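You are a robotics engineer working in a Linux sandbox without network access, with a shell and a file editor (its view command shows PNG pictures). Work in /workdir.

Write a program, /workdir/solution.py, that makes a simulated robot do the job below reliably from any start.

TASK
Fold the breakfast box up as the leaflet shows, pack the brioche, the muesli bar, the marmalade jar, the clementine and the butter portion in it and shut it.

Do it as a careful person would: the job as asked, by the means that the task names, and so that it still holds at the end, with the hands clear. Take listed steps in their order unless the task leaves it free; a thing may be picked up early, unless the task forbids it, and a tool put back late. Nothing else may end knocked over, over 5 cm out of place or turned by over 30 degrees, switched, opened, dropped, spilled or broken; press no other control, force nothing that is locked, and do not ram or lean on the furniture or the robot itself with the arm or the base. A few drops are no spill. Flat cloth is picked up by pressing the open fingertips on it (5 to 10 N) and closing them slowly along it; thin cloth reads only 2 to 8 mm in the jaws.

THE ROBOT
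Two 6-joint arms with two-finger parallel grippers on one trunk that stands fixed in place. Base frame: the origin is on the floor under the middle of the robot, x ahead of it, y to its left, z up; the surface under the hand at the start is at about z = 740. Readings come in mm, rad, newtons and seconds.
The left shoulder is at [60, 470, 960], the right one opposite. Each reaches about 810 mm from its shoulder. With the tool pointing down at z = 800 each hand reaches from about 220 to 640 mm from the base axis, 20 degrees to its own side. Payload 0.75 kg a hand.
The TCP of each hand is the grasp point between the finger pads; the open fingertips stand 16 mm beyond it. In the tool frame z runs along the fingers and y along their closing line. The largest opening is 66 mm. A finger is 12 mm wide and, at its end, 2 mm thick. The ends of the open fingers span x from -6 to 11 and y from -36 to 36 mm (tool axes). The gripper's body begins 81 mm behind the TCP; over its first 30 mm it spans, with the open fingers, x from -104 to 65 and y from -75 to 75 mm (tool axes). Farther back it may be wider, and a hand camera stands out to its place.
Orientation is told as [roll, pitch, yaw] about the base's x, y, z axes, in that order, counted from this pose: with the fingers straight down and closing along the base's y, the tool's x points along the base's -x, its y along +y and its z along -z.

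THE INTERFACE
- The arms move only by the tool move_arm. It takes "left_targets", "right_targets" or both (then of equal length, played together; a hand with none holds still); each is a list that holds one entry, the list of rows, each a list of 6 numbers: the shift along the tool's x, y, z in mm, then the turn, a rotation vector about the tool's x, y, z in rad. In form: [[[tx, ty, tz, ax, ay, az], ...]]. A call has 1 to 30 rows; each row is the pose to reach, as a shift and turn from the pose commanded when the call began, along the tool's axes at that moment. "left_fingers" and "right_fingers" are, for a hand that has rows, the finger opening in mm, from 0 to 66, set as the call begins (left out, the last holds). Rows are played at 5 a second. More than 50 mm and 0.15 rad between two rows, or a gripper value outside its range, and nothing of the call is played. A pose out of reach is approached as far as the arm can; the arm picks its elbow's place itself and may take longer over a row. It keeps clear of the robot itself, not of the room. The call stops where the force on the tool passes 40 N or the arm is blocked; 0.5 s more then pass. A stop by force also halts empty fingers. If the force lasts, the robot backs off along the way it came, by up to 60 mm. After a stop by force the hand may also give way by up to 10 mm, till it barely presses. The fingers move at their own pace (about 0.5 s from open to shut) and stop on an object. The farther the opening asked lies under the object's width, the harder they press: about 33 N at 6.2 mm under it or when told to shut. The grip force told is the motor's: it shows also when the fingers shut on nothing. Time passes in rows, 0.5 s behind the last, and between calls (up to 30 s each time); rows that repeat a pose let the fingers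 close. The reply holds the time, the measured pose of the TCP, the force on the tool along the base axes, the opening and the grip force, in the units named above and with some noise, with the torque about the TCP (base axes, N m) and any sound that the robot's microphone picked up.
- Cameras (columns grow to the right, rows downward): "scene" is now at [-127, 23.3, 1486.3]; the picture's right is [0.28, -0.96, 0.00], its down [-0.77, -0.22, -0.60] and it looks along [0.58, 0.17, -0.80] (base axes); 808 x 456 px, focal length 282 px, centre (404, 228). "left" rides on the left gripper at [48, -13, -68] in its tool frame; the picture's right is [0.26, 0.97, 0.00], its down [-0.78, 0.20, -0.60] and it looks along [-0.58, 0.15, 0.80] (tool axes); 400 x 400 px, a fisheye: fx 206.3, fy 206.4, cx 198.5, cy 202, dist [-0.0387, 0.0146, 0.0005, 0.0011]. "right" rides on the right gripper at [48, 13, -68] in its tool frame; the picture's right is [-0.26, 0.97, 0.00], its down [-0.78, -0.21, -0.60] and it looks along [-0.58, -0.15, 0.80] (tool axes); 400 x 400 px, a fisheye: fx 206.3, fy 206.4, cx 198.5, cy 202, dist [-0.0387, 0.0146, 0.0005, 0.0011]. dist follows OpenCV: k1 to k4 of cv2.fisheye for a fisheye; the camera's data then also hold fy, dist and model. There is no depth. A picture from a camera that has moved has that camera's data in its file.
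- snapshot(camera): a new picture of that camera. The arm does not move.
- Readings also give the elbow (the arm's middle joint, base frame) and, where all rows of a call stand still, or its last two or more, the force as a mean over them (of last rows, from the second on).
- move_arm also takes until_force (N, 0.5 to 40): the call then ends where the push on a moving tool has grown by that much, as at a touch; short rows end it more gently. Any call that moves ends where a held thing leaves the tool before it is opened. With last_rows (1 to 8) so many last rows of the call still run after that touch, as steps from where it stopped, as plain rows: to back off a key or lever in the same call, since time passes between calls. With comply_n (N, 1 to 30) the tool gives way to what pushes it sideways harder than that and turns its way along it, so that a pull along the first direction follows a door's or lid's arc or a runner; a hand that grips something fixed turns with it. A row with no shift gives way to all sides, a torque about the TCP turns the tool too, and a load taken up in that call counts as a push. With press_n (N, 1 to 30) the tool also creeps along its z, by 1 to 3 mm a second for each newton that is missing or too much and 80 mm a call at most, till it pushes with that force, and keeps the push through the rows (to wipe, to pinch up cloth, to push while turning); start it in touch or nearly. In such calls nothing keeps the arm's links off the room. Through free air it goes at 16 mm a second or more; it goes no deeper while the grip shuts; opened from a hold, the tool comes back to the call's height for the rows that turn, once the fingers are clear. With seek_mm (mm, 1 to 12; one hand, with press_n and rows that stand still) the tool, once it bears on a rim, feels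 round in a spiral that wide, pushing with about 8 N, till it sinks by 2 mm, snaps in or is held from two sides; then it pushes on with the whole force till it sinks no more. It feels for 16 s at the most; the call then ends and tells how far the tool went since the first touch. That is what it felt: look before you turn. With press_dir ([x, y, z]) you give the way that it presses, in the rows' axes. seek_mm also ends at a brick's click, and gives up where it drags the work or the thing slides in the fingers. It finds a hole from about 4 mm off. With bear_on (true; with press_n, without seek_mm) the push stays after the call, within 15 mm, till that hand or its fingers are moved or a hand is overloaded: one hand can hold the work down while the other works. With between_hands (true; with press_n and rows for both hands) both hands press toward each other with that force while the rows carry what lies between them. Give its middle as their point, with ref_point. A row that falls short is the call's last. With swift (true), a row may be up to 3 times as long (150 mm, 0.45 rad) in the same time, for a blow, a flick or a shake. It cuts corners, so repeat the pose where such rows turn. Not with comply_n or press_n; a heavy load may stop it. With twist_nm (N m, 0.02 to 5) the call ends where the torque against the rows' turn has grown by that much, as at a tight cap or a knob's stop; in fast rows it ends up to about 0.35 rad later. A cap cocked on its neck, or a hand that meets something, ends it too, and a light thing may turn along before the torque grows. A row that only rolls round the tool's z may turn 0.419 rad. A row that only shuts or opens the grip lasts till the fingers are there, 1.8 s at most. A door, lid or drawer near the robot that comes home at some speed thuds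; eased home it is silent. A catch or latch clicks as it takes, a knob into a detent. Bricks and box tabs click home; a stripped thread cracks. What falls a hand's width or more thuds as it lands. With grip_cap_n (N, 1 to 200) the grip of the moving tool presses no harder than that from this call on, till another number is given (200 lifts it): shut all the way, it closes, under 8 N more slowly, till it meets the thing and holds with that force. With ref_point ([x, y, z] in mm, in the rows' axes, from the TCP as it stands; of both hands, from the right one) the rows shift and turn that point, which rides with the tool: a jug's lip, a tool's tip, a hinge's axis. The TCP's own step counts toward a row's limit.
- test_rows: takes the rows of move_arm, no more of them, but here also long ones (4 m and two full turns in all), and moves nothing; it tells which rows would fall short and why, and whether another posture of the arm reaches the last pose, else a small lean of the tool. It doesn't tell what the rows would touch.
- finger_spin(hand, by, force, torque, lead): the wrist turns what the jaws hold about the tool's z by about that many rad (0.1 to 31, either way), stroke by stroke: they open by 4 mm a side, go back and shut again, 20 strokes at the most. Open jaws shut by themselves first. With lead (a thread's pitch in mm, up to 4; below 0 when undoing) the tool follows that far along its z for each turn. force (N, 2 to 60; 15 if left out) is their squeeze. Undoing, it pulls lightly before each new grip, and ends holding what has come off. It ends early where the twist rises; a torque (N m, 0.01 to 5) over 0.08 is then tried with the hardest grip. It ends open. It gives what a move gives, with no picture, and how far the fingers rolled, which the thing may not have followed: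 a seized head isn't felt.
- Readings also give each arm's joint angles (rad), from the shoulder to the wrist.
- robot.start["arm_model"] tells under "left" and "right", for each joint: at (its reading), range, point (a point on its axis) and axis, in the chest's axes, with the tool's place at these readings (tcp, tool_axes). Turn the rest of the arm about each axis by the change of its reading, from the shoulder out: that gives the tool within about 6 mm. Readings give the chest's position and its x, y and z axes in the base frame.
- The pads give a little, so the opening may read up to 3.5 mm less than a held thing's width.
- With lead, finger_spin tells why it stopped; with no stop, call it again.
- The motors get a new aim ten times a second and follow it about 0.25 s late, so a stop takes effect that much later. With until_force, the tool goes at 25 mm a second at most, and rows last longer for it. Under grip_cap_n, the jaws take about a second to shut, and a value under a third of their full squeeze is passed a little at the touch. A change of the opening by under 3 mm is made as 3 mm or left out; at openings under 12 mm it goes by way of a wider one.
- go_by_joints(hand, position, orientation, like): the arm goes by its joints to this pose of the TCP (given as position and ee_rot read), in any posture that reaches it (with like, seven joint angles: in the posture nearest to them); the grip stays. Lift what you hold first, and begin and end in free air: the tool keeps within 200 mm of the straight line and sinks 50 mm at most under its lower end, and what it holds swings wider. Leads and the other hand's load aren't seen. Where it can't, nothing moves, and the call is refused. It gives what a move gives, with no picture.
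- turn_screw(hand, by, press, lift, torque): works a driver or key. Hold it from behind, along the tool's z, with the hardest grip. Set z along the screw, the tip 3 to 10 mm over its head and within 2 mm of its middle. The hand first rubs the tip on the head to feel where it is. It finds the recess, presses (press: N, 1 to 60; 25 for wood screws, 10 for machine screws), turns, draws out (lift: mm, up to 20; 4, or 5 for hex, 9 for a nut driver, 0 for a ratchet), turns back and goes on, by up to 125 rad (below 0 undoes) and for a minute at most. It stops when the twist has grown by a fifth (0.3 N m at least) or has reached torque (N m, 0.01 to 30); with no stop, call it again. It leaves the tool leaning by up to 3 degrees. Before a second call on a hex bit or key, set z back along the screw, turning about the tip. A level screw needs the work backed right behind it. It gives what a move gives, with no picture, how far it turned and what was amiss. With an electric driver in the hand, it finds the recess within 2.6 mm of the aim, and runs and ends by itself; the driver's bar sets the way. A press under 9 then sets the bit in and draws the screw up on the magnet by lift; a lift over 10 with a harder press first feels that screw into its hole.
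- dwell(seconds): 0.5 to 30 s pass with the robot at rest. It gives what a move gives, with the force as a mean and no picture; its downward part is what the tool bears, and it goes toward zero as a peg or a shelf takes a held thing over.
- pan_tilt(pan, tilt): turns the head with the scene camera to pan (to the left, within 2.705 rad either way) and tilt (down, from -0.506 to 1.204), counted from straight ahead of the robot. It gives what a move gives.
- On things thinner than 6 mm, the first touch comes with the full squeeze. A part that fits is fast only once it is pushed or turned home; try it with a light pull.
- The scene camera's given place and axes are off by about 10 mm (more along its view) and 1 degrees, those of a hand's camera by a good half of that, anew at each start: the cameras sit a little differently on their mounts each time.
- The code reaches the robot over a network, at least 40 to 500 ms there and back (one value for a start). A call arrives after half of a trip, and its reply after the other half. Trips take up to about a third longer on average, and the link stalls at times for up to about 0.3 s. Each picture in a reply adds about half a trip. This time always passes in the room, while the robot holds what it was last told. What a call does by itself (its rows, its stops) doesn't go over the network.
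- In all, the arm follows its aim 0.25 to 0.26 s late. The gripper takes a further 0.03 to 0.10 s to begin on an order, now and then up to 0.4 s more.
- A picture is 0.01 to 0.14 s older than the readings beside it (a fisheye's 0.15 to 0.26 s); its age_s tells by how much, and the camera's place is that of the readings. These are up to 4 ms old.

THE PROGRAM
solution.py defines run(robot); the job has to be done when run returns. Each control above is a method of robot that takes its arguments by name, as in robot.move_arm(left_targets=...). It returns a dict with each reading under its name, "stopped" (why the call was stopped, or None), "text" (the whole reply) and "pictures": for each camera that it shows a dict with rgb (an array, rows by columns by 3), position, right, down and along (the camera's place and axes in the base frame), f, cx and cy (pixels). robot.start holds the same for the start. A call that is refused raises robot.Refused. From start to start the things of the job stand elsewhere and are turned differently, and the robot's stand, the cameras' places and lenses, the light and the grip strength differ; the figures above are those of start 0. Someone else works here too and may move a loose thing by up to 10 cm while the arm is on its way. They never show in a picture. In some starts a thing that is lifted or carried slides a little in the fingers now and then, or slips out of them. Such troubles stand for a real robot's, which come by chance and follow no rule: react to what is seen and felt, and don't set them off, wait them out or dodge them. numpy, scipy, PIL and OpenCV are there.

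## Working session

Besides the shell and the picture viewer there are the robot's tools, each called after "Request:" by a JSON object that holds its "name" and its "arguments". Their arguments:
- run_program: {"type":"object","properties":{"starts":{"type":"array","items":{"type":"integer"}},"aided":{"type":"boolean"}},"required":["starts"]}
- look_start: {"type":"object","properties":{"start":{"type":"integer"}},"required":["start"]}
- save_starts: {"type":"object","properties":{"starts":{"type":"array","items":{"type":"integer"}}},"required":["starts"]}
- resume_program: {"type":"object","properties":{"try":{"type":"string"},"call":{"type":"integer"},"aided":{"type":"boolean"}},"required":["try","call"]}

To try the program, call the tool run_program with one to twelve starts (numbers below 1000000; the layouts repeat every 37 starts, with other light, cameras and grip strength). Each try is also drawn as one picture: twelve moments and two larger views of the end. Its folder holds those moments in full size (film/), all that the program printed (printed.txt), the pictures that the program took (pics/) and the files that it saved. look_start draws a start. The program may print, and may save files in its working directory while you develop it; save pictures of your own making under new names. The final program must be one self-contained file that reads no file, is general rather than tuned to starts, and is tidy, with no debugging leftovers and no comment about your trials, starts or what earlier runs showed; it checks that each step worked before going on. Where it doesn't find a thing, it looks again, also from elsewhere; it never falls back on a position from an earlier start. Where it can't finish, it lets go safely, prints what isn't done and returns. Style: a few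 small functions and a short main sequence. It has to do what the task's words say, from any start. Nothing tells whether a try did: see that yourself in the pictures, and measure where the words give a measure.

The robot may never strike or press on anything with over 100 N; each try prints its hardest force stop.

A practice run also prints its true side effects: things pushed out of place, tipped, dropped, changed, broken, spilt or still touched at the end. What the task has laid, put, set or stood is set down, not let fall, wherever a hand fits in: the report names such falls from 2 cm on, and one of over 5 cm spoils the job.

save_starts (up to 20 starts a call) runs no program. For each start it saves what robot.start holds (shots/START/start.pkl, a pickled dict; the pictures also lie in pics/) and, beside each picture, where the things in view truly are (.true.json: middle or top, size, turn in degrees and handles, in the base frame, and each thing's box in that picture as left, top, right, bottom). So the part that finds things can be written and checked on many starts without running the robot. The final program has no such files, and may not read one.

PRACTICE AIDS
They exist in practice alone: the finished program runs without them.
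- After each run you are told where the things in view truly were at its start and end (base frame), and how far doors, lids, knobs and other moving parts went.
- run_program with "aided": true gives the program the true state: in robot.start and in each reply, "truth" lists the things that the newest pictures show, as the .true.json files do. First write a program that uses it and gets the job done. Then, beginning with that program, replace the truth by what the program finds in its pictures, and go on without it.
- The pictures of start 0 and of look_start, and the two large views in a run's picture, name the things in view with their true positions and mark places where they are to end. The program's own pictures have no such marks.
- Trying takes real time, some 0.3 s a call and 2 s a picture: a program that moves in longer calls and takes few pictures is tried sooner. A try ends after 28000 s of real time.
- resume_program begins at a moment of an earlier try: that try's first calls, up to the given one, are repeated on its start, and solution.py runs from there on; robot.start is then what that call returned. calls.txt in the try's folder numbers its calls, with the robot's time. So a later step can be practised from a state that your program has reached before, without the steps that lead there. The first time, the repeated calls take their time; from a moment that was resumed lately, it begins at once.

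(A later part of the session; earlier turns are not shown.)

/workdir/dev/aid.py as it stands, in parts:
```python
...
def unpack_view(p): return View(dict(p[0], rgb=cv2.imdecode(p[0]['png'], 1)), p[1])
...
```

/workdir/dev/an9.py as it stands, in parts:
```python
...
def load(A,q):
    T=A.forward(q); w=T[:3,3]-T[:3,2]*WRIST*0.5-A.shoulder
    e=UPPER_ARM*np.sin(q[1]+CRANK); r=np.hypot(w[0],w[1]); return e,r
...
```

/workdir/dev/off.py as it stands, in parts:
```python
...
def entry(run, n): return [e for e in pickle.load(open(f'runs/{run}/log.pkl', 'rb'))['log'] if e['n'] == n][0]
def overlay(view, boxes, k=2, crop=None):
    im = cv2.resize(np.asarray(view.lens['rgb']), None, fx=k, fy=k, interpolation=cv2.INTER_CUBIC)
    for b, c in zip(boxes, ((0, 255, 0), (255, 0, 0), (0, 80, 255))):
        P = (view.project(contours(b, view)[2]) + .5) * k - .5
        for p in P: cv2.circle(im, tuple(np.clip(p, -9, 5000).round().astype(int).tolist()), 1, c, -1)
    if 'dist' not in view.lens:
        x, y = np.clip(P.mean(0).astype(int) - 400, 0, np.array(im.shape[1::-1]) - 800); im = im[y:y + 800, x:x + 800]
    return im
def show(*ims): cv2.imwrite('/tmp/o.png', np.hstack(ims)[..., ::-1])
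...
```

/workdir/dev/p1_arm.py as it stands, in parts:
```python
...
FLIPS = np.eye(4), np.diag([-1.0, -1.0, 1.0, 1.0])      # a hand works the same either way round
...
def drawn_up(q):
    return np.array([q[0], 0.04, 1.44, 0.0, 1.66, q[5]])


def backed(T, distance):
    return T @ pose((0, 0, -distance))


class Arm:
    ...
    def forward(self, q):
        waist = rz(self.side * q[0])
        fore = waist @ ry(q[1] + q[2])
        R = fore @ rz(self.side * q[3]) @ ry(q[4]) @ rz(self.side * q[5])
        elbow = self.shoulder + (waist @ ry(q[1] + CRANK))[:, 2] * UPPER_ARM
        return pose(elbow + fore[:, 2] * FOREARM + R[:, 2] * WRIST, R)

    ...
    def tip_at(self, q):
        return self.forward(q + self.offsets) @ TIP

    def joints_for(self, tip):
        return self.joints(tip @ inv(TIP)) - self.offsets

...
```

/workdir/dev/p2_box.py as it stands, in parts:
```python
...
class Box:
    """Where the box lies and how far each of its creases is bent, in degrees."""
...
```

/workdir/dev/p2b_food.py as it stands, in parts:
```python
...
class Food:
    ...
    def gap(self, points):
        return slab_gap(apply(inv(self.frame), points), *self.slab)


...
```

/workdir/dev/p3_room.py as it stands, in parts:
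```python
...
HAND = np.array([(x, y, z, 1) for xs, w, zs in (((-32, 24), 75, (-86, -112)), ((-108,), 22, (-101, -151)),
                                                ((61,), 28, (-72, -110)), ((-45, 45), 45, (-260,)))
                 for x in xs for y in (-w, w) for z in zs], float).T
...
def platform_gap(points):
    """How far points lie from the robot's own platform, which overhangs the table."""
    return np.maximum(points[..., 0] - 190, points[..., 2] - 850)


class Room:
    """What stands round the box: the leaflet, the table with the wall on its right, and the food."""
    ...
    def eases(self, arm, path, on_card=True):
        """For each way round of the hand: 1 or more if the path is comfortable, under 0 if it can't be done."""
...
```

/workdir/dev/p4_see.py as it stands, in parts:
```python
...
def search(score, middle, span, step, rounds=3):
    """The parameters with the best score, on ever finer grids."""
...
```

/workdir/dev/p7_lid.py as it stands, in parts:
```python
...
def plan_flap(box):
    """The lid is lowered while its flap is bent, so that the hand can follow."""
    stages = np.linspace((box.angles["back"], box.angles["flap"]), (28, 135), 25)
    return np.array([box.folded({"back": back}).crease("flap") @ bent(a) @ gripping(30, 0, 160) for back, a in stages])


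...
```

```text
truly, at the start (base frame, mm): breakfast box middle [418.0, -91.0, 741.0], turned 170.0 degrees; brioche middle [334.0, 310.0, 757.0], turned -150.0 degrees; breakfast box inside top [418.0, -93.0, 743.0], turned 170.0 degrees; muesli bar middle [325.0, 193.0, 749.0], turned 157.0 degrees; marmalade jar middle [459.0, 266.0, 760.0], turned -6.0 degrees; clementine middle [586.0, 126.0, 759.0], turned -39.0 degrees; butter portion middle [232.0, 42.0, 748.0], turned -8.0 degrees; breakfast box right side middle [289.0, -69.0, 741.0], turned to 0.0 degrees (shut 90.0, open 0.0); breakfast box inner wall middle [450.0, 96.0, 741.0], turned to -0.0 degrees (shut 90.0, open 0.0); breakfast box right front ear middle [310.0, 52.0, 741.0], turned to -0.0 degrees (shut 90.0, open 0.0); breakfast box wall top middle [445.0, 65.0, 741.0], turned to -0.0 degrees (shut 90.0, open 0.0); breakfast box front wall middle [439.0, 33.0, 741.0], turned to -0.0 degrees (shut 90.0, open 0.0); breakfast box right back ear middle [268.0, -190.0, 741.0], turned to 0.0 degrees (shut 90.0, open 0.0); breakfast box back wall middle [396.0, -215.0, 741.0], turned to -0.0 degrees (shut 90.0, open 0.0); breakfast box left front ear middle [567.0, 7.0, 741.0], turned to -0.0 degrees (shut 90.0, open 0.0); breakfast box left side middle [547.0, -113.0, 741.0], turned to 0.0 degrees (shut 90.0, open 0.0)
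truly, at the end (base frame, mm): breakfast box middle [422.0, -112.0, 741.0], turned -173.0 degrees; brioche middle [412.0, -173.0, 760.0], turned 7.0 degrees; breakfast box inside top [422.0, -113.0, 743.0], turned -173.0 degrees; muesli bar middle [415.0, -105.0, 752.0], turned 6.0 degrees; marmalade jar middle [457.0, -56.0, 763.0], turned 120.0 degrees; clementine middle [378.0, -67.0, 762.0], turned -122.0 degrees; butter portion middle [493.0, -142.0, 751.0], turned 98.0 degrees; breakfast box back wall middle [435.0, -209.0, 771.0], turned to 88.0 degrees (shut 90.0, open 0.0); breakfast box right back ear middle [362.0, -214.0, 771.0], turned to 89.6 degrees (shut 90.0, open 0.0); breakfast box left back ear middle [506.0, -195.0, 771.0], turned to 90.0 degrees (shut 90.0, open 0.0); breakfast box lid middle [423.0, -119.0, 796.0], turned to 94.0 degrees (shut 90.0, open 0.0); name card middle [307.0, 672.0, 766.0], turned -85.0 degrees; breakfast box right lid wing middle [327.0, -128.0, 773.0], turned to 90.4 degrees (shut 90.0, open 0.0); breakfast box right side middle [321.0, -125.0, 771.0], turned to 89.6 degrees (shut 90.0, open 0.0); name card middle [259.0, 668.0, 766.0], turned -85.0 degrees; hopper lid middle [421.0, 699.0, 756.0], turned -85.0 degrees
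truly, parts that move: breakfast box right side turns from 90 (shut) to 0 (open) degrees: 0 at the start, 0 to 145.6 on the way, 89.6 at the end; breakfast box inner wall turns from 90 (shut) to 0 (open) degrees: -0 at the start, -0.2 to 122.2 on the way, 99.7 at the end; breakfast box right front ear turns from 90 (shut) to 0 (open) degrees: -0 at the start, -21.7 to 149.6 on the way, 89.6 at the end; breakfast box wall top turns from 90 (shut) to 0 (open) degrees: -0 at the start, -0.3 to 93.5 on the way, 79.4 at the end; breakfast box front wall turns from 90 (shut) to 0 (open) degrees: -0 at the start, -3.5 to 91.1 on the way, 89.6 at the end; breakfast box right back ear turns from 90 (shut) to 0 (open) degrees: 0 at the start, -23.4 to 149.6 on the way, 89.6 at the end; breakfast box back wall turns from 90 (shut) to 0 (open) degrees: -0 at the start, -0.6 to 88.4 on the way, 88 at the end; breakfast box left front ear turns from 90 (shut) to 0 (open) degrees: -0 at the start, -19.8 to 143.6 on the way, 89.6 at the end

start 50: the program ran to its end; ended at 1587 s after 633 calls; force stops 0; side effects: none; picture: runs/122_start50/film.png
truly, at the start (base frame, mm): breakfast box middle [427.0, -179.0, 741.0], turned -180.0 degrees; brioche middle [333.0, 143.0, 757.0], turned 28.0 degrees; breakfast box inside top [427.0, -180.0, 743.0], turned -180.0 degrees; muesli bar middle [447.0, 148.0, 749.0], turned -79.0 degrees; marmalade jar middle [568.0, 164.0, 760.0], turned 104.0 degrees; clementine middle [578.0, 85.0, 759.0], turned 144.0 degrees; butter portion middle [249.0, 5.0, 748.0], turned -146.0 degrees; breakfast box right side middle [296.0, -180.0, 741.0], turned to 0.0 degrees (shut 90.0, open 0.0); breakfast box right front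 ear middle [295.0, -57.0, 741.0], turned to -0.0 degrees (shut 90.0, open 0.0); breakfast box inner wall middle [425.0, 11.0, 741.0], turned to -0.0 degrees (shut 90.0, open 0.0); breakfast box front wall middle [426.0, -53.0, 741.0], turned to -0.0 degrees (shut 90.0, open 0.0); breakfast box wall top middle [425.0, -20.0, 741.0], turned to -0.0 degrees (shut 90.0, open 0.0); breakfast box right back ear middle [297.0, -302.0, 741.0], turned to 0.0 degrees (shut 90.0, open 0.0); breakfast box back wall middle [428.0, -304.0, 741.0], turned to -0.0 degrees (shut 90.0, open 0.0); breakfast box left side middle [557.0, -178.0, 741.0], turned to 0.0 degrees (shut 90.0, open 0.0); breakfast box left front ear middle [556.0, -55.0, 741.0], turned to -0.0 degrees (shut 90.0, open 0.0)
truly, at the end (base frame, mm): breakfast box inside top [424.0, -180.0, 743.0], turned -179.0 degrees; breakfast box back wall middle [425.0, -276.0, 771.0], turned to 87.8 degrees (shut 90.0, open 0.0); breakfast box right back ear middle [353.0, -272.0, 771.0], turned to 89.5 degrees (shut 90.0, open 0.0); breakfast box left back ear middle [497.0, -271.0, 771.0], turned to 89.5 degrees (shut 90.0, open 0.0); name card middle [436.0, 583.0, 766.0], turned -93.0 degrees; name card middle [388.0, 586.0, 766.0], turned -93.0 degrees; breakfast box lid middle [424.0, -185.0, 798.0], turned to 92.8 degrees (shut 90.0, open 0.0); card holder middle [412.0, 585.0, 748.0], turned -93.0 degrees; breakfast box right lid wing middle [327.0, -183.0, 775.0], turned to 90.0 degrees (shut 90.0, open 0.0); breakfast box left lid wing middle [521.0, -181.0, 775.0], turned to 88.9 degrees (shut 90.0, open 0.0); hopper lid middle [553.0, 593.0, 756.0], turned -93.0 degrees; breakfast box right side middle [322.0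, -179.0, 771.0], turned to 89.7 degrees (shut 90.0, open 0.0); breakfast box left side middle [525.0, -177.0, 771.0], turned to 89.7 degrees (shut 90.0, open 0.0); breakfast box wall top middle [423.0, -85.0, 800.0], turned to 80.8 degrees (shut 90.0, open 0.0); breakfast box lid flap middle [423.0, -93.0, 773.0], turned to 87.1 degrees (shut 90.0, open 0.0)
truly, parts that move: breakfast box right side turns from 90 (shut) to 0 (open) degrees: 0 at the start, 0 to 146.6 on the way, 89.7 at the end; breakfast box right front ear turns from 90 (shut) to 0 (open) degrees: -0 at the start, -25.9 to 149.2 on the way, 90 at the end; breakfast box inner wall turns from 90 (shut) to 0 (open) degrees: -0 at the start, -0 to 121.2 on the way, 98.4 at the end; breakfast box front wall turns from 90 (shut) to 0 (open) degrees: -0 at the start, -2.3 to 91.4 on the way, 89.6 at the end; breakfast box wall top turns from 90 (shut) to 0 (open) degrees: -0 at the start, -0.1 to 93.9 on the way, 80.8 at the end; breakfast box right back ear turns from 90 (shut) to 0 (open) degrees: 0 at the start, -24.7 to 149.4 on the way, 89.5 at the end; breakfast box back wall turns from 90 (shut) to 0 (open) degrees: -0 at the start, -1.6 to 90.4 on the way, 87.8 at the end; breakfast box left side turns from 90 (shut) to 0 (open) degrees: 0 at the start, -0.1 to 145.5 on the way, 89.7 at the end

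start 51: the program ran to its end; ended at 1688 s after 703 calls; force stops 2, the hardest at 45 N; side effects: none; picture: runs/122_start51/film.png
truly, at the start (base frame, mm): breakfast box middle [383.0, -285.0, 741.0], turned -162.0 degrees; brioche middle [333.0, 151.0, 757.0], turned 38.0 degrees; breakfast box inside top [383.0, -287.0, 743.0], turned -162.0 degrees; muesli bar middle [450.0, 67.0, 749.0], turned 108.0 degrees; marmalade jar middle [569.0, 118.0, 760.0], turned 103.0 degrees; clementine middle [539.0, -74.0, 759.0], turned -147.0 degrees; butter portion middle [334.0, 17.0, 748.0], turned 111.0 degrees; breakfast box back wall middle [421.0, -405.0, 741.0], turned to -0.0 degrees (shut 90.0, open 0.0); breakfast box left back ear middle [544.0, -363.0, 741.0], turned to 0.0 degrees (shut 90.0, open 0.0); breakfast box left side middle [507.0, -246.0, 741.0], turned to 0.0 degrees (shut 90.0, open 0.0); breakfast box lid middle [457.0, -520.0, 741.0], turned to 0.0 degrees (shut 90.0, open 0.0); breakfast box left lid wing middle [572.0, -487.0, 741.0], turned to 0.0 degrees (shut 90.0, open 0.0); breakfast box right back ear middle [295.0, -441.0, 741.0], turned to 0.0 degrees (shut 90.0, open 0.0); breakfast box inner wall middle [326.0, -104.0, 741.0], turned to -0.0 degrees (shut 90.0, open 0.0); leaflet middle [737.0, -263.0, 873.0], turned -99.0 degrees; breakfast box right side middle [258.0, -325.0, 741.0], turned to 0.0 degrees (shut 90.0, open 0.0)
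truly, at the end (base frame, mm): breakfast box inside top [426.0, -186.0, 743.0], turned -180.0 degrees; name card middle [416.0, 492.0, 766.0], turned -92.0 degrees; name card middle [368.0, 494.0, 766.0], turned -92.0 degrees; breakfast box back wall middle [427.0, -282.0, 771.0], turned to 87.9 degrees (shut 90.0, open 0.0); card holder middle [392.0, 493.0, 748.0], turned -92.0 degrees; breakfast box right back ear middle [354.0, -278.0, 771.0], turned to 89.5 degrees (shut 90.0, open 0.0); breakfast box left back ear middle [499.0, -278.0, 771.0], turned to 89.5 degrees (shut 90.0, open 0.0); hopper lid middle [533.0, 505.0, 756.0], turned -92.0 degrees; breakfast box lid middle [426.0, -192.0, 797.0], turned to 93.4 degrees (shut 90.0, open 0.0); cereal chute middle [443.0, 661.0, 782.0], turned -92.0 degrees; cereal hopper middle [553.0, 638.0, 789.0], turned -92.0 degrees; breakfast box right lid wing middle [330.0, -189.0, 774.0], turned to 90.4 degrees (shut 90.0, open 0.0); breakfast box left lid wing middle [524.0, -188.0, 774.0], turned to 89.6 degrees (shut 90.0, open 0.0); breakfast box right side middle [325.0, -185.0, 771.0], turned to 89.6 degrees (shut 90.0, open 0.0); breakfast box left side middle [528.0, -184.0, 771.0], turned to 89.6 degrees (shut 90.0, open 0.0); paddle wheel middle [344.0, 665.0, 760.0], turned -92.0 degrees
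truly, parts that move: breakfast box back wall turns from 90 (shut) to 0 (open) degrees: -0 at the start, -1.8 to 87.9 on the way, 87.9 at the end; breakfast box left back ear turns from 90 (shut) to 0 (open) degrees: 0 at the start, -20.9 to 149.8 on the way, 89.5 at the end; breakfast box left side turns from 90 (shut) to 0 (open) degrees: 0 at the start, -0.5 to 144.6 on the way, 89.6 at the end; breakfast box lid turns from 90 (shut) to 0 (open) degrees: 0 at the start, -9.6 to 93.8 on the way, 93.4 at the end; breakfast box left lid wing turns from 90 (shut) to 0 (open) degrees: 0 at the start, 0 to 151.2 on the way, 89.6 at the end; breakfast box right back ear turns from 90 (shut) to 0 (open) degrees: 0 at the start, -22.1 to 149.5 on the way, 89.5 at the end; breakfast box inner wall turns from 90 (shut) to 0 (open) degrees: -0 at the start, -0.1 to 120.9 on the way, 101.4 at the end; breakfast box right side turns from 90 (shut) to 0 (open) degrees: 0 at the start, -0.1 to 145.1 on the way, 89.6 at the end

start 53: the program ran to its end; ended at 1888 s after 743 calls; force stops 1, the hardest at 40 N; side effects: none; picture: runs/122_start53/film.png
truly, at the start (base frame, mm): breakfast box middle [409.0, -96.0, 741.0], turned 161.0 degrees; brioche middle [305.0, 179.0, 757.0], turned -148.0 degrees; breakfast box inside top [408.0, -97.0, 743.0], turned 161.0 degrees; muesli bar middle [596.0, 196.0, 749.0], turned -47.0 degrees; marmalade jar middle [399.0, 350.0, 760.0], turned -165.0 degrees; clementine middle [500.0, 303.0, 759.0], turned 75.0 degrees; butter portion middle [490.0, 191.0, 748.0], turned -84.0 degrees; breakfast box right side middle [285.0, -53.0, 741.0], turned to 0.0 degrees (shut 90.0, open 0.0); breakfast box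 right front ear middle [326.0, 63.0, 741.0], turned to -0.0 degrees (shut 90.0, open 0.0); breakfast box right back ear middle [245.0, -169.0, 741.0], turned to 0.0 degrees (shut 90.0, open 0.0); breakfast box front wall middle [450.0, 23.0, 741.0], turned to -0.0 degrees (shut 90.0, open 0.0); breakfast box wall top middle [461.0, 54.0, 741.0], turned to -0.0 degrees (shut 90.0, open 0.0); breakfast box back wall middle [368.0, -215.0, 741.0], turned to -0.0 degrees (shut 90.0, open 0.0); breakfast box inner wall middle [471.0, 84.0, 741.0], turned to -0.0 degrees (shut 90.0, open 0.0); breakfast box left side middle [532.0, -139.0, 741.0], turned to 0.0 degrees (shut 90.0, open 0.0); breakfast box right lid wing middle [213.0, -292.0, 741.0], turned to 0.0 degrees (shut 90.0, open 0.0)
truly, at the end (base frame, mm): breakfast box middle [399.0, -93.0, 741.0], turned -173.0 degrees; brioche middle [385.0, -154.0, 760.0], turned 6.0 degrees; breakfast box inside top [399.0, -95.0, 743.0], turned -173.0 degrees; muesli bar middle [389.0, -94.0, 752.0], turned -174.0 degrees; marmalade jar middle [437.0, -40.0, 763.0], turned 51.0 degrees; clementine middle [350.0, -44.0, 762.0], turned -128.0 degrees; butter portion middle [467.0, -128.0, 751.0], turned -83.0 degrees; breakfast box back wall middle [410.0, -190.0, 771.0], turned to 87.8 degrees (shut 90.0, open 0.0); breakfast box right back ear middle [338.0, -194.0, 771.0], turned to 89.5 degrees (shut 90.0, open 0.0); breakfast box left back ear middle [482.0, -178.0, 771.0], turned to 89.5 degrees (shut 90.0, open 0.0); breakfast box lid middle [400.0, -100.0, 799.0], turned to 92.7 degrees (shut 90.0, open 0.0); name card middle [341.0, 713.0, 766.0], turned -85.0 degrees
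truly, parts that move: breakfast box right side turns from 90 (shut) to 0 (open) degrees: 0 at the start, -0.1 to 146.7 on the way, 89.6 at the end; breakfast box right front ear turns from 90 (shut) to 0 (open) degrees: -0 at the start, -25.5 to 148.7 on the way, 89.6 at the end; breakfast box right back ear turns from 90 (shut) to 0 (open) degrees: 0 at the start, -24.7 to 149.5 on the way, 89.5 at the end; breakfast box front wall turns from 90 (shut) to 0 (open) degrees: -0 at the start, -2.6 to 90.5 on the way, 89.5 at the end; breakfast box wall top turns from 90 (shut) to 0 (open) degrees: -0 at the start, -0.1 to 93.8 on the way, 83.7 at the end; breakfast box back wall turns from 90 (shut) to 0 (open) degrees: -0 at the start, -1.6 to 87.8 on the way, 87.8 at the end; breakfast box inner wall turns from 90 (shut) to 0 (open) degrees: -0 at the start, -0 to 110.5 on the way, 95.6 at the end; breakfast box left side turns from 90 (shut) to 0 (open) degrees: 0 at the start, -0.1 to 146.1 on the way, 89.6 at the end

start 55: the program ran to its end; ended at 1865 s after 688 calls; force stops 0; side effects: none; picture: runs/122_start55/film.png
truly, at the start (base frame, mm): breakfast box middle [370.0, -246.0, 741.0], turned 156.0 degrees; brioche middle [322.0, 50.0, 757.0], turned -106.0 degrees; breakfast box inside top [369.0, -247.0, 743.0], turned 156.0 degrees; muesli bar middle [396.0, 57.0, 749.0], turned -90.0 degrees; marmalade jar middle [471.0, 135.0, 760.0], turned -30.0 degrees; clementine middle [621.0, -82.0, 759.0], turned -126.0 degrees; butter portion middle [365.0, 205.0, 748.0], turned -7.0 degrees; breakfast box left side middle [489.0, -299.0, 741.0], turned to 0.0 degrees (shut 90.0, open 0.0); breakfast box right front ear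 middle [301.0, -80.0, 741.0], turned to -0.0 degrees (shut 90.0, open 0.0); leaflet middle [637.0, -374.0, 873.0], turned -101.0 degrees; breakfast box back wall middle [318.0, -361.0, 741.0], turned to -0.0 degrees (shut 90.0, open 0.0); breakfast box inner wall middle [448.0, -73.0, 741.0], turned to -0.0 degrees (shut 90.0, open 0.0); breakfast box left back ear middle [439.0, -411.0, 741.0], turned to 0.0 degrees (shut 90.0, open 0.0); breakfast box wall top middle [435.0, -102.0, 741.0], turned to -0.0 degrees (shut 90.0, open 0.0); breakfast box front wall middle [422.0, -131.0, 741.0], turned to -0.0 degrees (shut 90.0, open 0.0); breakfast box left front ear middle [539.0, -188.0, 741.0], turned to -0.0 degrees (shut 90.0, open 0.0)
truly, at the end (base frame, mm): breakfast box inside top [344.0, -168.0, 743.0], turned 172.0 degrees; leaflet middle [637.0, -374.0, 873.0], turned -101.0 degrees; name card middle [380.0, 524.0, 766.0], turned -94.0 degrees; breakfast box left back ear middle [403.0, -269.0, 771.0], turned to 89.5 degrees (shut 90.0, open 0.0); name card middle [332.0, 527.0, 766.0], turned -94.0 degrees; breakfast box back wall middle [331.0, -263.0, 771.0], turned to 87.8 degrees (shut 90.0, open 0.0); card holder middle [356.0, 526.0, 748.0], turned -94.0 degrees; hopper lid middle [497.0, 534.0, 756.0], turned -94.0 degrees; breakfast box lid middle [343.0, -173.0, 798.0], turned to 92.8 degrees (shut 90.0, open 0.0); breakfast box left lid wing middle [441.0, -184.0, 775.0], turned to 88.2 degrees (shut 90.0, open 0.0); breakfast box left side middle [445.0, -181.0, 771.0], turned to 89.6 degrees (shut 90.0, open 0.0); breakfast box right back ear middle [260.0, -249.0, 771.0], turned to 89.5 degrees (shut 90.0, open 0.0); cereal hopper middle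 [521.0, 665.0, 789.0], turned -94.0 degrees; cereal chute middle [412.0, 692.0, 782.0], turned -94.0 degrees; breakfast box right lid wing middle [247.0, -156.0, 775.0], turned to 88.3 degrees (shut 90.0, open 0.0); paddle wheel middle [313.0, 699.0, 760.0], turned -94.0 degrees
truly, parts that move: breakfast box left side turns from 90 (shut) to 0 (open) degrees: 0 at the start, -0.1 to 146.3 on the way, 89.6 at the end; breakfast box right front ear turns from 90 (shut) to 0 (open) degrees: -0 at the start, -24.8 to 149.4 on the way, 89.6 at the end; breakfast box back wall turns from 90 (shut) to 0 (open) degrees: -0 at the start, -0.4 to 88.9 on the way, 87.8 at the end; breakfast box inner wall turns from 90 (shut) to 0 (open) degrees: -0 at the start, -0.3 to 112.6 on the way, 95.5 at the end; breakfast box left back ear turns from 90 (shut) to 0 (open) degrees: 0 at the start, -24.9 to 146.9 on the way, 89.5 at the end; breakfast box wall top turns from 90 (shut) to 0 (open) degrees: -0 at the start, -0.4 to 94.6 on the way, 83.8 at the end; breakfast box front wall turns from 90 (shut) to 0 (open) degrees: -0 at the start, -3.3 to 90.6 on the way, 89.5 at the end; breakfast box left front ear turns from 90 (shut) to 0 (open) degrees: -0 at the start, -23.4 to 148.1 on the way, 89.6 at the end

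start 61: the program ran to its end; ended at 1746 s after 691 calls; force stops 1, the hardest at 40 N; side effects: none; picture: runs/122_start61/film.png
truly, at the start (base frame, mm): breakfast box middle [406.0, -31.0, 741.0], turned 157.0 degrees; brioche middle [272.0, 241.0, 757.0], turned -112.0 degrees; breakfast box inside top [405.0, -32.0, 743.0], turned 157.0 degrees; muesli bar middle [464.0, 245.0, 749.0], turned -6.0 degrees; marmalade jar middle [608.0, 202.0, 760.0], turned -144.0 degrees; clementine middle [612.0, 115.0, 759.0], turned -157.0 degrees; butter portion middle [543.0, 386.0, 748.0], turned -70.0 degrees; breakfast box right side middle [286.0, 21.0, 741.0], turned to 0.0 degrees (shut 90.0, open 0.0); breakfast box back wall middle [356.0, -146.0, 741.0], turned to -0.0 degrees (shut 90.0, open 0.0); breakfast box right back ear middle [238.0, -92.0, 741.0], turned to 0.0 degrees (shut 90.0, open 0.0); breakfast box front wall middle [456.0, 85.0, 741.0], turned to -0.0 degrees (shut 90.0, open 0.0); breakfast box right front ear middle [334.0, 133.0, 741.0], turned to -0.0 degrees (shut 90.0, open 0.0); breakfast box left side middle [526.0, -82.0, 741.0], turned to 0.0 degrees (shut 90.0, open 0.0); breakfast box wall top middle [468.0, 114.0, 741.0], turned to -0.0 degrees (shut 90.0, open 0.0); breakfast box inner wall middle [481.0, 144.0, 741.0], turned to -0.0 degrees (shut 90.0, open 0.0); breakfast box left back ear middle [477.0, -195.0, 741.0], turned to 0.0 degrees (shut 90.0, open 0.0)
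truly, at the end (base frame, mm): brioche middle [421.0, -188.0, 760.0], turned 6.0 degrees; breakfast box inside top [434.0, -129.0, 743.0], turned -174.0 degrees; breakfast box back wall middle [444.0, -224.0, 771.0], turned to 87.9 degrees (shut 90.0, open 0.0); breakfast box right back ear middle [372.0, -228.0, 771.0], turned to 89.5 degrees (shut 90.0, open 0.0); breakfast box left back ear middle [516.0, -212.0, 771.0], turned to 89.5 degrees (shut 90.0, open 0.0); breakfast box lid middle [435.0, -134.0, 797.0], turned to 93.5 degrees (shut 90.0, open 0.0); name card middle [352.0, 668.0, 766.0], turned -83.0 degrees; name card middle [304.0, 662.0, 766.0], turned -83.0 degrees; breakfast box right lid wing middle [337.0, -141.0, 774.0], turned to 89.0 degrees (shut 90.0, open 0.0); breakfast box right side middle [333.0, -138.0, 771.0], turned to 89.6 degrees (shut 90.0, open 0.0); card holder middle [328.0, 665.0, 748.0], turned -83.0 degrees; breakfast box left lid wing middle [531.0, -121.0, 774.0], turned to 89.5 degrees (shut 90.0, open 0.0); hopper lid middle [465.0, 699.0, 756.0], turned -83.0 degrees; breakfast box left side middle [535.0, -116.0, 771.0], turned to 89.6 degrees (shut 90.0, open 0.0)
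truly, parts that move: breakfast box right side turns from 90 (shut) to 0 (open) degrees: 0 at the start, -0.2 to 144.4 on the way, 89.6 at the end; breakfast box back wall turns from 90 (shut) to 0 (open) degrees: -0 at the start, -1.2 to 88.3 on the way, 87.9 at the end; breakfast box right back ear turns from 90 (shut) to 0 (open) degrees: 0 at the start, -20.4 to 149.6 on the way, 89.5 at the end; breakfast box front wall turns from 90 (shut) to 0 (open) degrees: -0 at the start, -2.8 to 91.4 on the way, 89.7 at the end; breakfast box right front ear turns from 90 (shut) to 0 (open) degrees: -0 at the start, -18.4 to 149 on the way, 89.6 at the end; breakfast box left side turns from 90 (shut) to 0 (open) degrees: 0 at the start, -0.1 to 145.9 on the way, 89.6 at the end; breakfast box wall top turns from 90 (shut) to 0 (open) degrees: -0 at the start, -1.2 to 91.8 on the way, 77.5 at the end; breakfast box inner wall turns from 90 (shut) to 0 (open) degrees: -0 at the start, -1 to 121.8 on the way, 101.6 at the end
```

```bash
cd /workdir; for d in runs/122_*; do echo "# $d $(grep -c '^== end' $d/log.txt) packed $(sed -n '/^== pack/,$p' $d/log.txt | grep '^set' | python -c "
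import sys,re
n=0
for l in sys.stdin:
    m=re.search(r' box\[([^]]*)\] yaw',l)
    if m:
        v=[float(x) for x in m[1].split()]; n+=abs(v[0])<90 and abs(v[1])<90
print(n)") lids $(grep -c '^lid' $d/log.txt) ploughs $(grep -c '^62 out' $d/log.txt) pinches $(grep -c '^pinch' $d/log.txt)"; grep -E '!!|ROCK|Trouble|no card|Error|ERR' $d/log.txt | sed -E 's/box\[.* ERR/ERR/; s/ \(the read.*//; s/the force on the tool passed its limit //' | cut -c1-100 | head -8; done
```

```text
# runs/122_start37 1 packed 5 lids 1 ploughs 1 pinches 2
# runs/122_start38 1 packed 5 lids 1 ploughs 1 pinches 2
# runs/122_start41 1 packed 5 lids 1 ploughs 1 pinches 3
# runs/122_start42 1 packed 5 lids 1 ploughs 1 pinches 2
  look 189 ERR [-1.9 -3.7  0.1] {'near front ear': (3, 22)}
  look 484 ERR [1.7 6.3 0.3] {}
# runs/122_start43 1 packed 5 lids 1 ploughs 1 pinches 2
  !! stopped in row 2 (right hand): at 40 N
  !! stopped in row 3 (right hand): at 42 N
# runs/122_start45 1 packed 5 lids 1 ploughs 1 pinches 3
  !! stopped in row 2 (right hand): at 40 N
  !! stopped in row 7 (right hand): the held thing left the tool; the commanded pose is now the meas
# runs/122_start48 1 packed 5 lids 1 ploughs 1 pinches 2
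  !! stopped in row 17 (right hand): at 40 N
# runs/122_start50 1 packed 5 lids 1 ploughs 1 pinches 3
# runs/122_start51 1 packed 5 lids 1 ploughs 1 pinches 4
  !! stopped in row 8 (right hand): at 45 N
  !! stopped in row 3 (right hand): at 40 N
  !! stopped in row 21 (right hand): the held thing left the tool; the commanded pose is now the mea
# runs/122_start53 1 packed 5 lids 1 ploughs 1 pinches 2
  !! stopped in row 21 (right hand): at 40 N
  !! stopped in row 15 (right hand): the arm was blocked (hand on something outside); the commanded 
# runs/122_start55 1 packed 5 lids 1 ploughs 1 pinches 2
# runs/122_start61 1 packed 5 lids 1 ploughs 1 pinches 2
  !! stopped in row 2 (right hand): at 40 N
```

View /workdir/runs/122_start55/film.png

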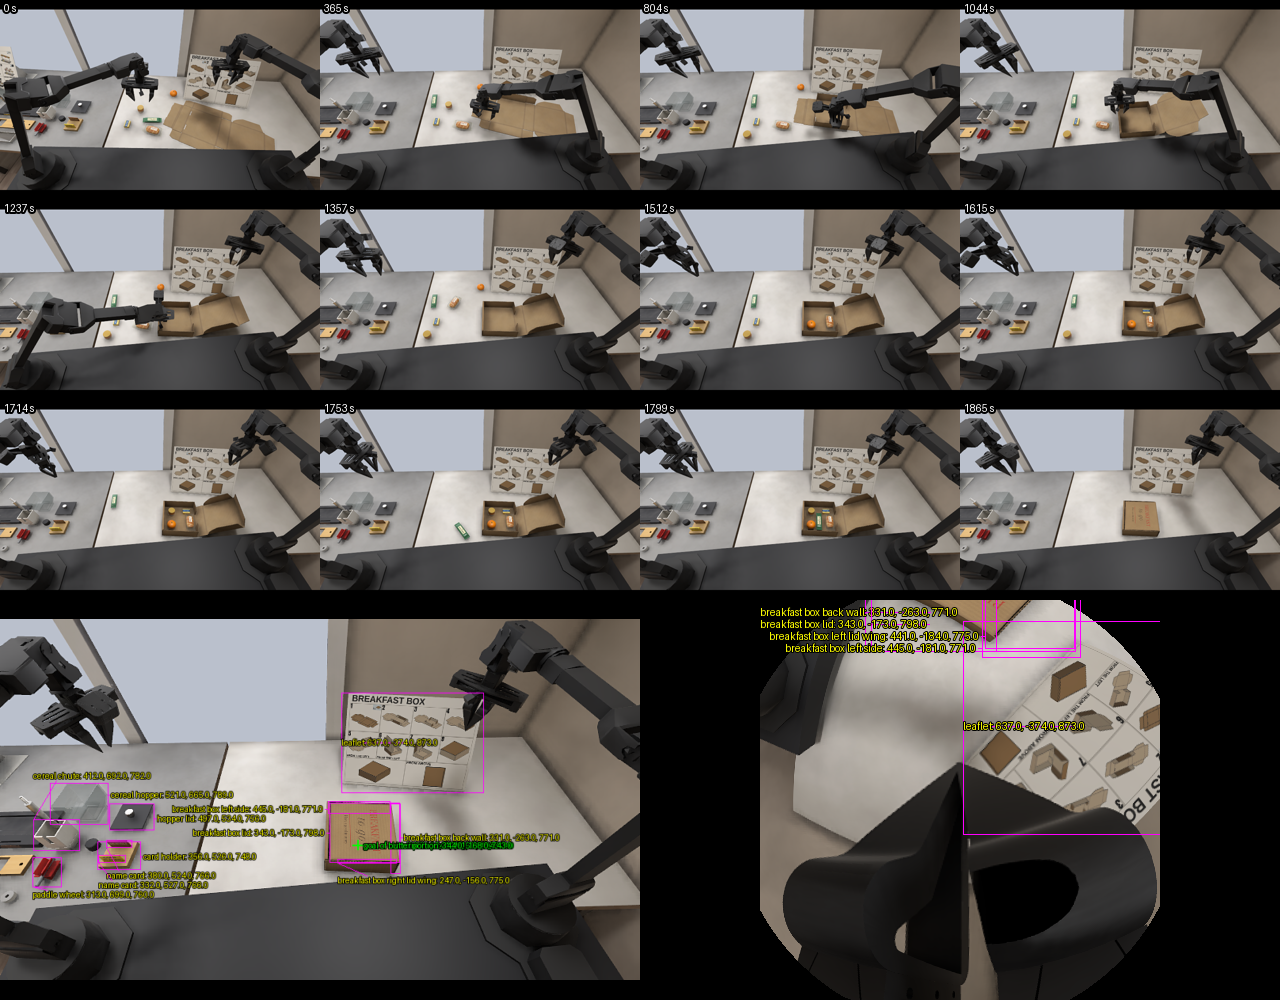

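```bash
cd /workdir; for n in 43 45 48 51 53 61; do echo "# $n"; grep -B1 -A1 -E '!!' runs/122_start$n/log.txt | sed -E 's/ \(the read.*//; s/the force on the tool passed its limit //; s/ box\[.*//; s/; the comm.*//' | cut -c1-90 | grep -v '^--'; done; grep -B6 -A4 blocked runs/122_start53/log.txt | cut -c1-120
```

```text
# 43
bear 29 e[-1 -3 -1] F[-4 -4 29] o29
  !! stopped in row 2 (right hand): at 40 N
bear 32 e[0 0 0] F[-5 -3  2] o30
bear 32 e[-1 -3 -1] F[-9 -7 30] o29
  !! stopped in row 3 (right hand): at 42 N
bear 33 e[0 0 0] F[-7 -6  0] o30
# 45
bear 24 e[-1  0 -1] F[-4 -2 26] o29
  !! stopped in row 2 (right hand): at 40 N
bear 29 e[0 0 0] F[-12  -8   1] o30
grip hand[ -2.   1. -11.]
  !! stopped in row 7 (right hand): the held thing left the tool
set hand[ 1.  9. 59.]
# 48
  look 401
  !! stopped in row 17 (right hand): at 40 N
  look 408
# 51
  look 153
  !! stopped in row 8 (right hand): at 45 N
pinch e[0 0 0] F[ 0 -1  4] o66
bear 32 e[-5 -4 -3] F[-7 -6 29] o29
  !! stopped in row 3 (right hand): at 40 N
bear 34 e[0 0 0] F[-10  -7   0] o30
grip hand[ -1.   0. -11.]
  !! stopped in row 21 (right hand): the held thing left the tool
set hand[-0.  3. 70.]
# 53
  look 435
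  !! stopped in row 21 (right hand): at 40 N
  look 442
  look 516
  !! stopped in row 15 (right hand): the arm was blocked (hand on something outside)
  look 523
# 61
borne out [-5. 62.] in [-11.  60.] o29 e [-4.  2. -2.] F [  0.6  -0.1 -29.4] box [-1. -0.]
  !! stopped in row 2 (right hand): at 40 N
o13 out [ 3. 30.] in [-10.  30.] o13 e [0. 0. 0.] F [-0.3 -0.4 -1.6] box [-1.  1.] f90 t84
over e[ 2 -1 -3] F[4 0 1] o6 box[410, -85, 743] -1 t1 farW=149 flap=-26 lid=-9 
frame [395. -80.  -7.] foot 2.3 [2.8, 1.0, 1.7] 1s
  look 504 box[413, -80, 741] -2 t0 
  look 511 box[398, -81, 741] -7 t0 top=85 inner=94 
frame [396. -80.  -7.] foot 2.3 [2.8, 1.0, 1.6] 1s
  look 516 box[398, -81, 741] -7 t0 flap=-3 
  !! stopped in row 15 (right hand): the arm was blocked (hand on something outside); the commanded pose is now the meas
  look 523 box[398, -80, 742] -7 t0 
over e[ 1 -6 -4] F[-4  1  0] o3 box[392, -86, 744] -6 t2 flap=134 lid=-1 farW=89 
== pack 531 t=1291
frame [ 395. -140.    7.] foot 2.7 [1.1, 3.3] 2s
```

```bash
cd /workdir; for n in 48 53; do head -1 runs/122_start$n/log.txt; grep -B2 -A2 -E 'row (17|21)' runs/122_start$n/log.txt | cut -c1-260; done; sed -n '436,439p;517,521p' runs/122_start53/calls.txt | tr '\n' ';'; cat > /tmp/t.py <<'E'
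d = pickle.load(open('runs/122_start53/log.pkl', 'rb')); room = Room(*d['room']); room.food = []
e = entry('122_start53', 516); box = Box(*e['got']); R.offsets = d['cal'][1][0]
path = plan_flap(box); print(room.eases(R, path)); T = backed(path[0] @ FLIPS[np.argmax(room.eases(R, path))], 60); q = R.joints_for(T); print(q.round(2) * 10)
e2 = entry('122_start53', 523); print('cam', e2['views'][0][1][:3, 3], (R.forward(q + R.offsets) @ d['cal'][1][1])[:3, 3])
for qq in np.linspace(drawn_up(q), q, 8):
    P = (R.tip_at(qq) @ HAND).T[:, :3]; print(R.tip_at(qq)[:3, 3], room.gap(P).min().round(), platform_gap(P).min().round(), P[:, 2].min().round())
show(*[overlay(unpack_view(v), [Box(*e2['got'])]) for v in e2['views']])
E
python dev/off.py /tmp/t.py
```

```text
cal [ 1.3  0.9 -0.2] [ 19.   7.  -7. -52.  -4.  47.] [-11.  -1.  -5.  33.   6.  48.] [ 631.1 -141.1   -1.3] [ 228.3 -764.4    5.1]
frame [ 469. -139.   -7.] foot 2.1 [1.2, 0.8, 1.9] 1s
  look 401 box[468, -140, 741] -7 t0 back=31 
  !! stopped in row 17 (right hand): the force on the tool passed its limit at 40 N (the readings are from after the stop); the commanded pose is now the measured on
  look 408 box[467, -138, 742] -7 t0 inner=94 
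over e[-1 -4  1] F[-8  0  2] o5 box[470, -135, 742] -7 t0 nearW=152 flap=-18 lid=-5 
cal [-1.9  0.9  0.2] [  4.  -4.   2.  -9.  15. -84.] [ -4.  -0.  -2.  10.  16. -24.] [ 617.8 -103.3   12.7] [ 237.8 -727.1    4.9]
frame [ 439. -122.   -0.] foot 2.6 [1.5, 1.5, 2.3] 1s
  look 435 box[442, -123, 741] -1 t0 back=31 
  !! stopped in row 21 (right hand): the force on the tool passed its limit at 40 N (the readings are from after the stop); the commanded pose is now the measured on
  look 442 box[441, -121, 741] 0 t0 inner=90 
over e[-1 -6 -4] F[-8  0  2] o6 box[443, -119, 742] -1 t0 nearW=154 flap=-16 lid=-5 
436 1040.2 s move_arm;437 1041.3 s move_arm;438 1042.2 s move_arm;439 1047.0 s move_arm;517 1252.1 s move_arm;518 1253.2 s move_arm;519 1254.2 s move_arm;520 1257.8 s move_arm;521 1259.0 s dwell;[ 1.  -3.4]
[ -7.5   1.3  25.3  11.4  12.7 -12.3]
cam [ 328.  -689.5 1147.8] [ 254.  -504.8  929.6]
[ 326.2 -721.7 1069.6] -82.0 291.0 1141.0
[ 335.8 -682.7 1022.8] -76.0 231.0 1081.0
[ 340.5 -640.2  984.6] -75.0 178.0 1028.0
[ 341.9 -597.3  955. ] -65.0 133.0 983.0
[ 340.9 -556.5  932.8] -45.0 97.0 941.0
[ 338.2 -519.8  916.4] -28.0 78.0 906.0
[ 333.5 -488.2  903.3] -7.0 64.0 879.0
[ 326.3 -461.9  891.5] 21.0 48.0 858.0
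```

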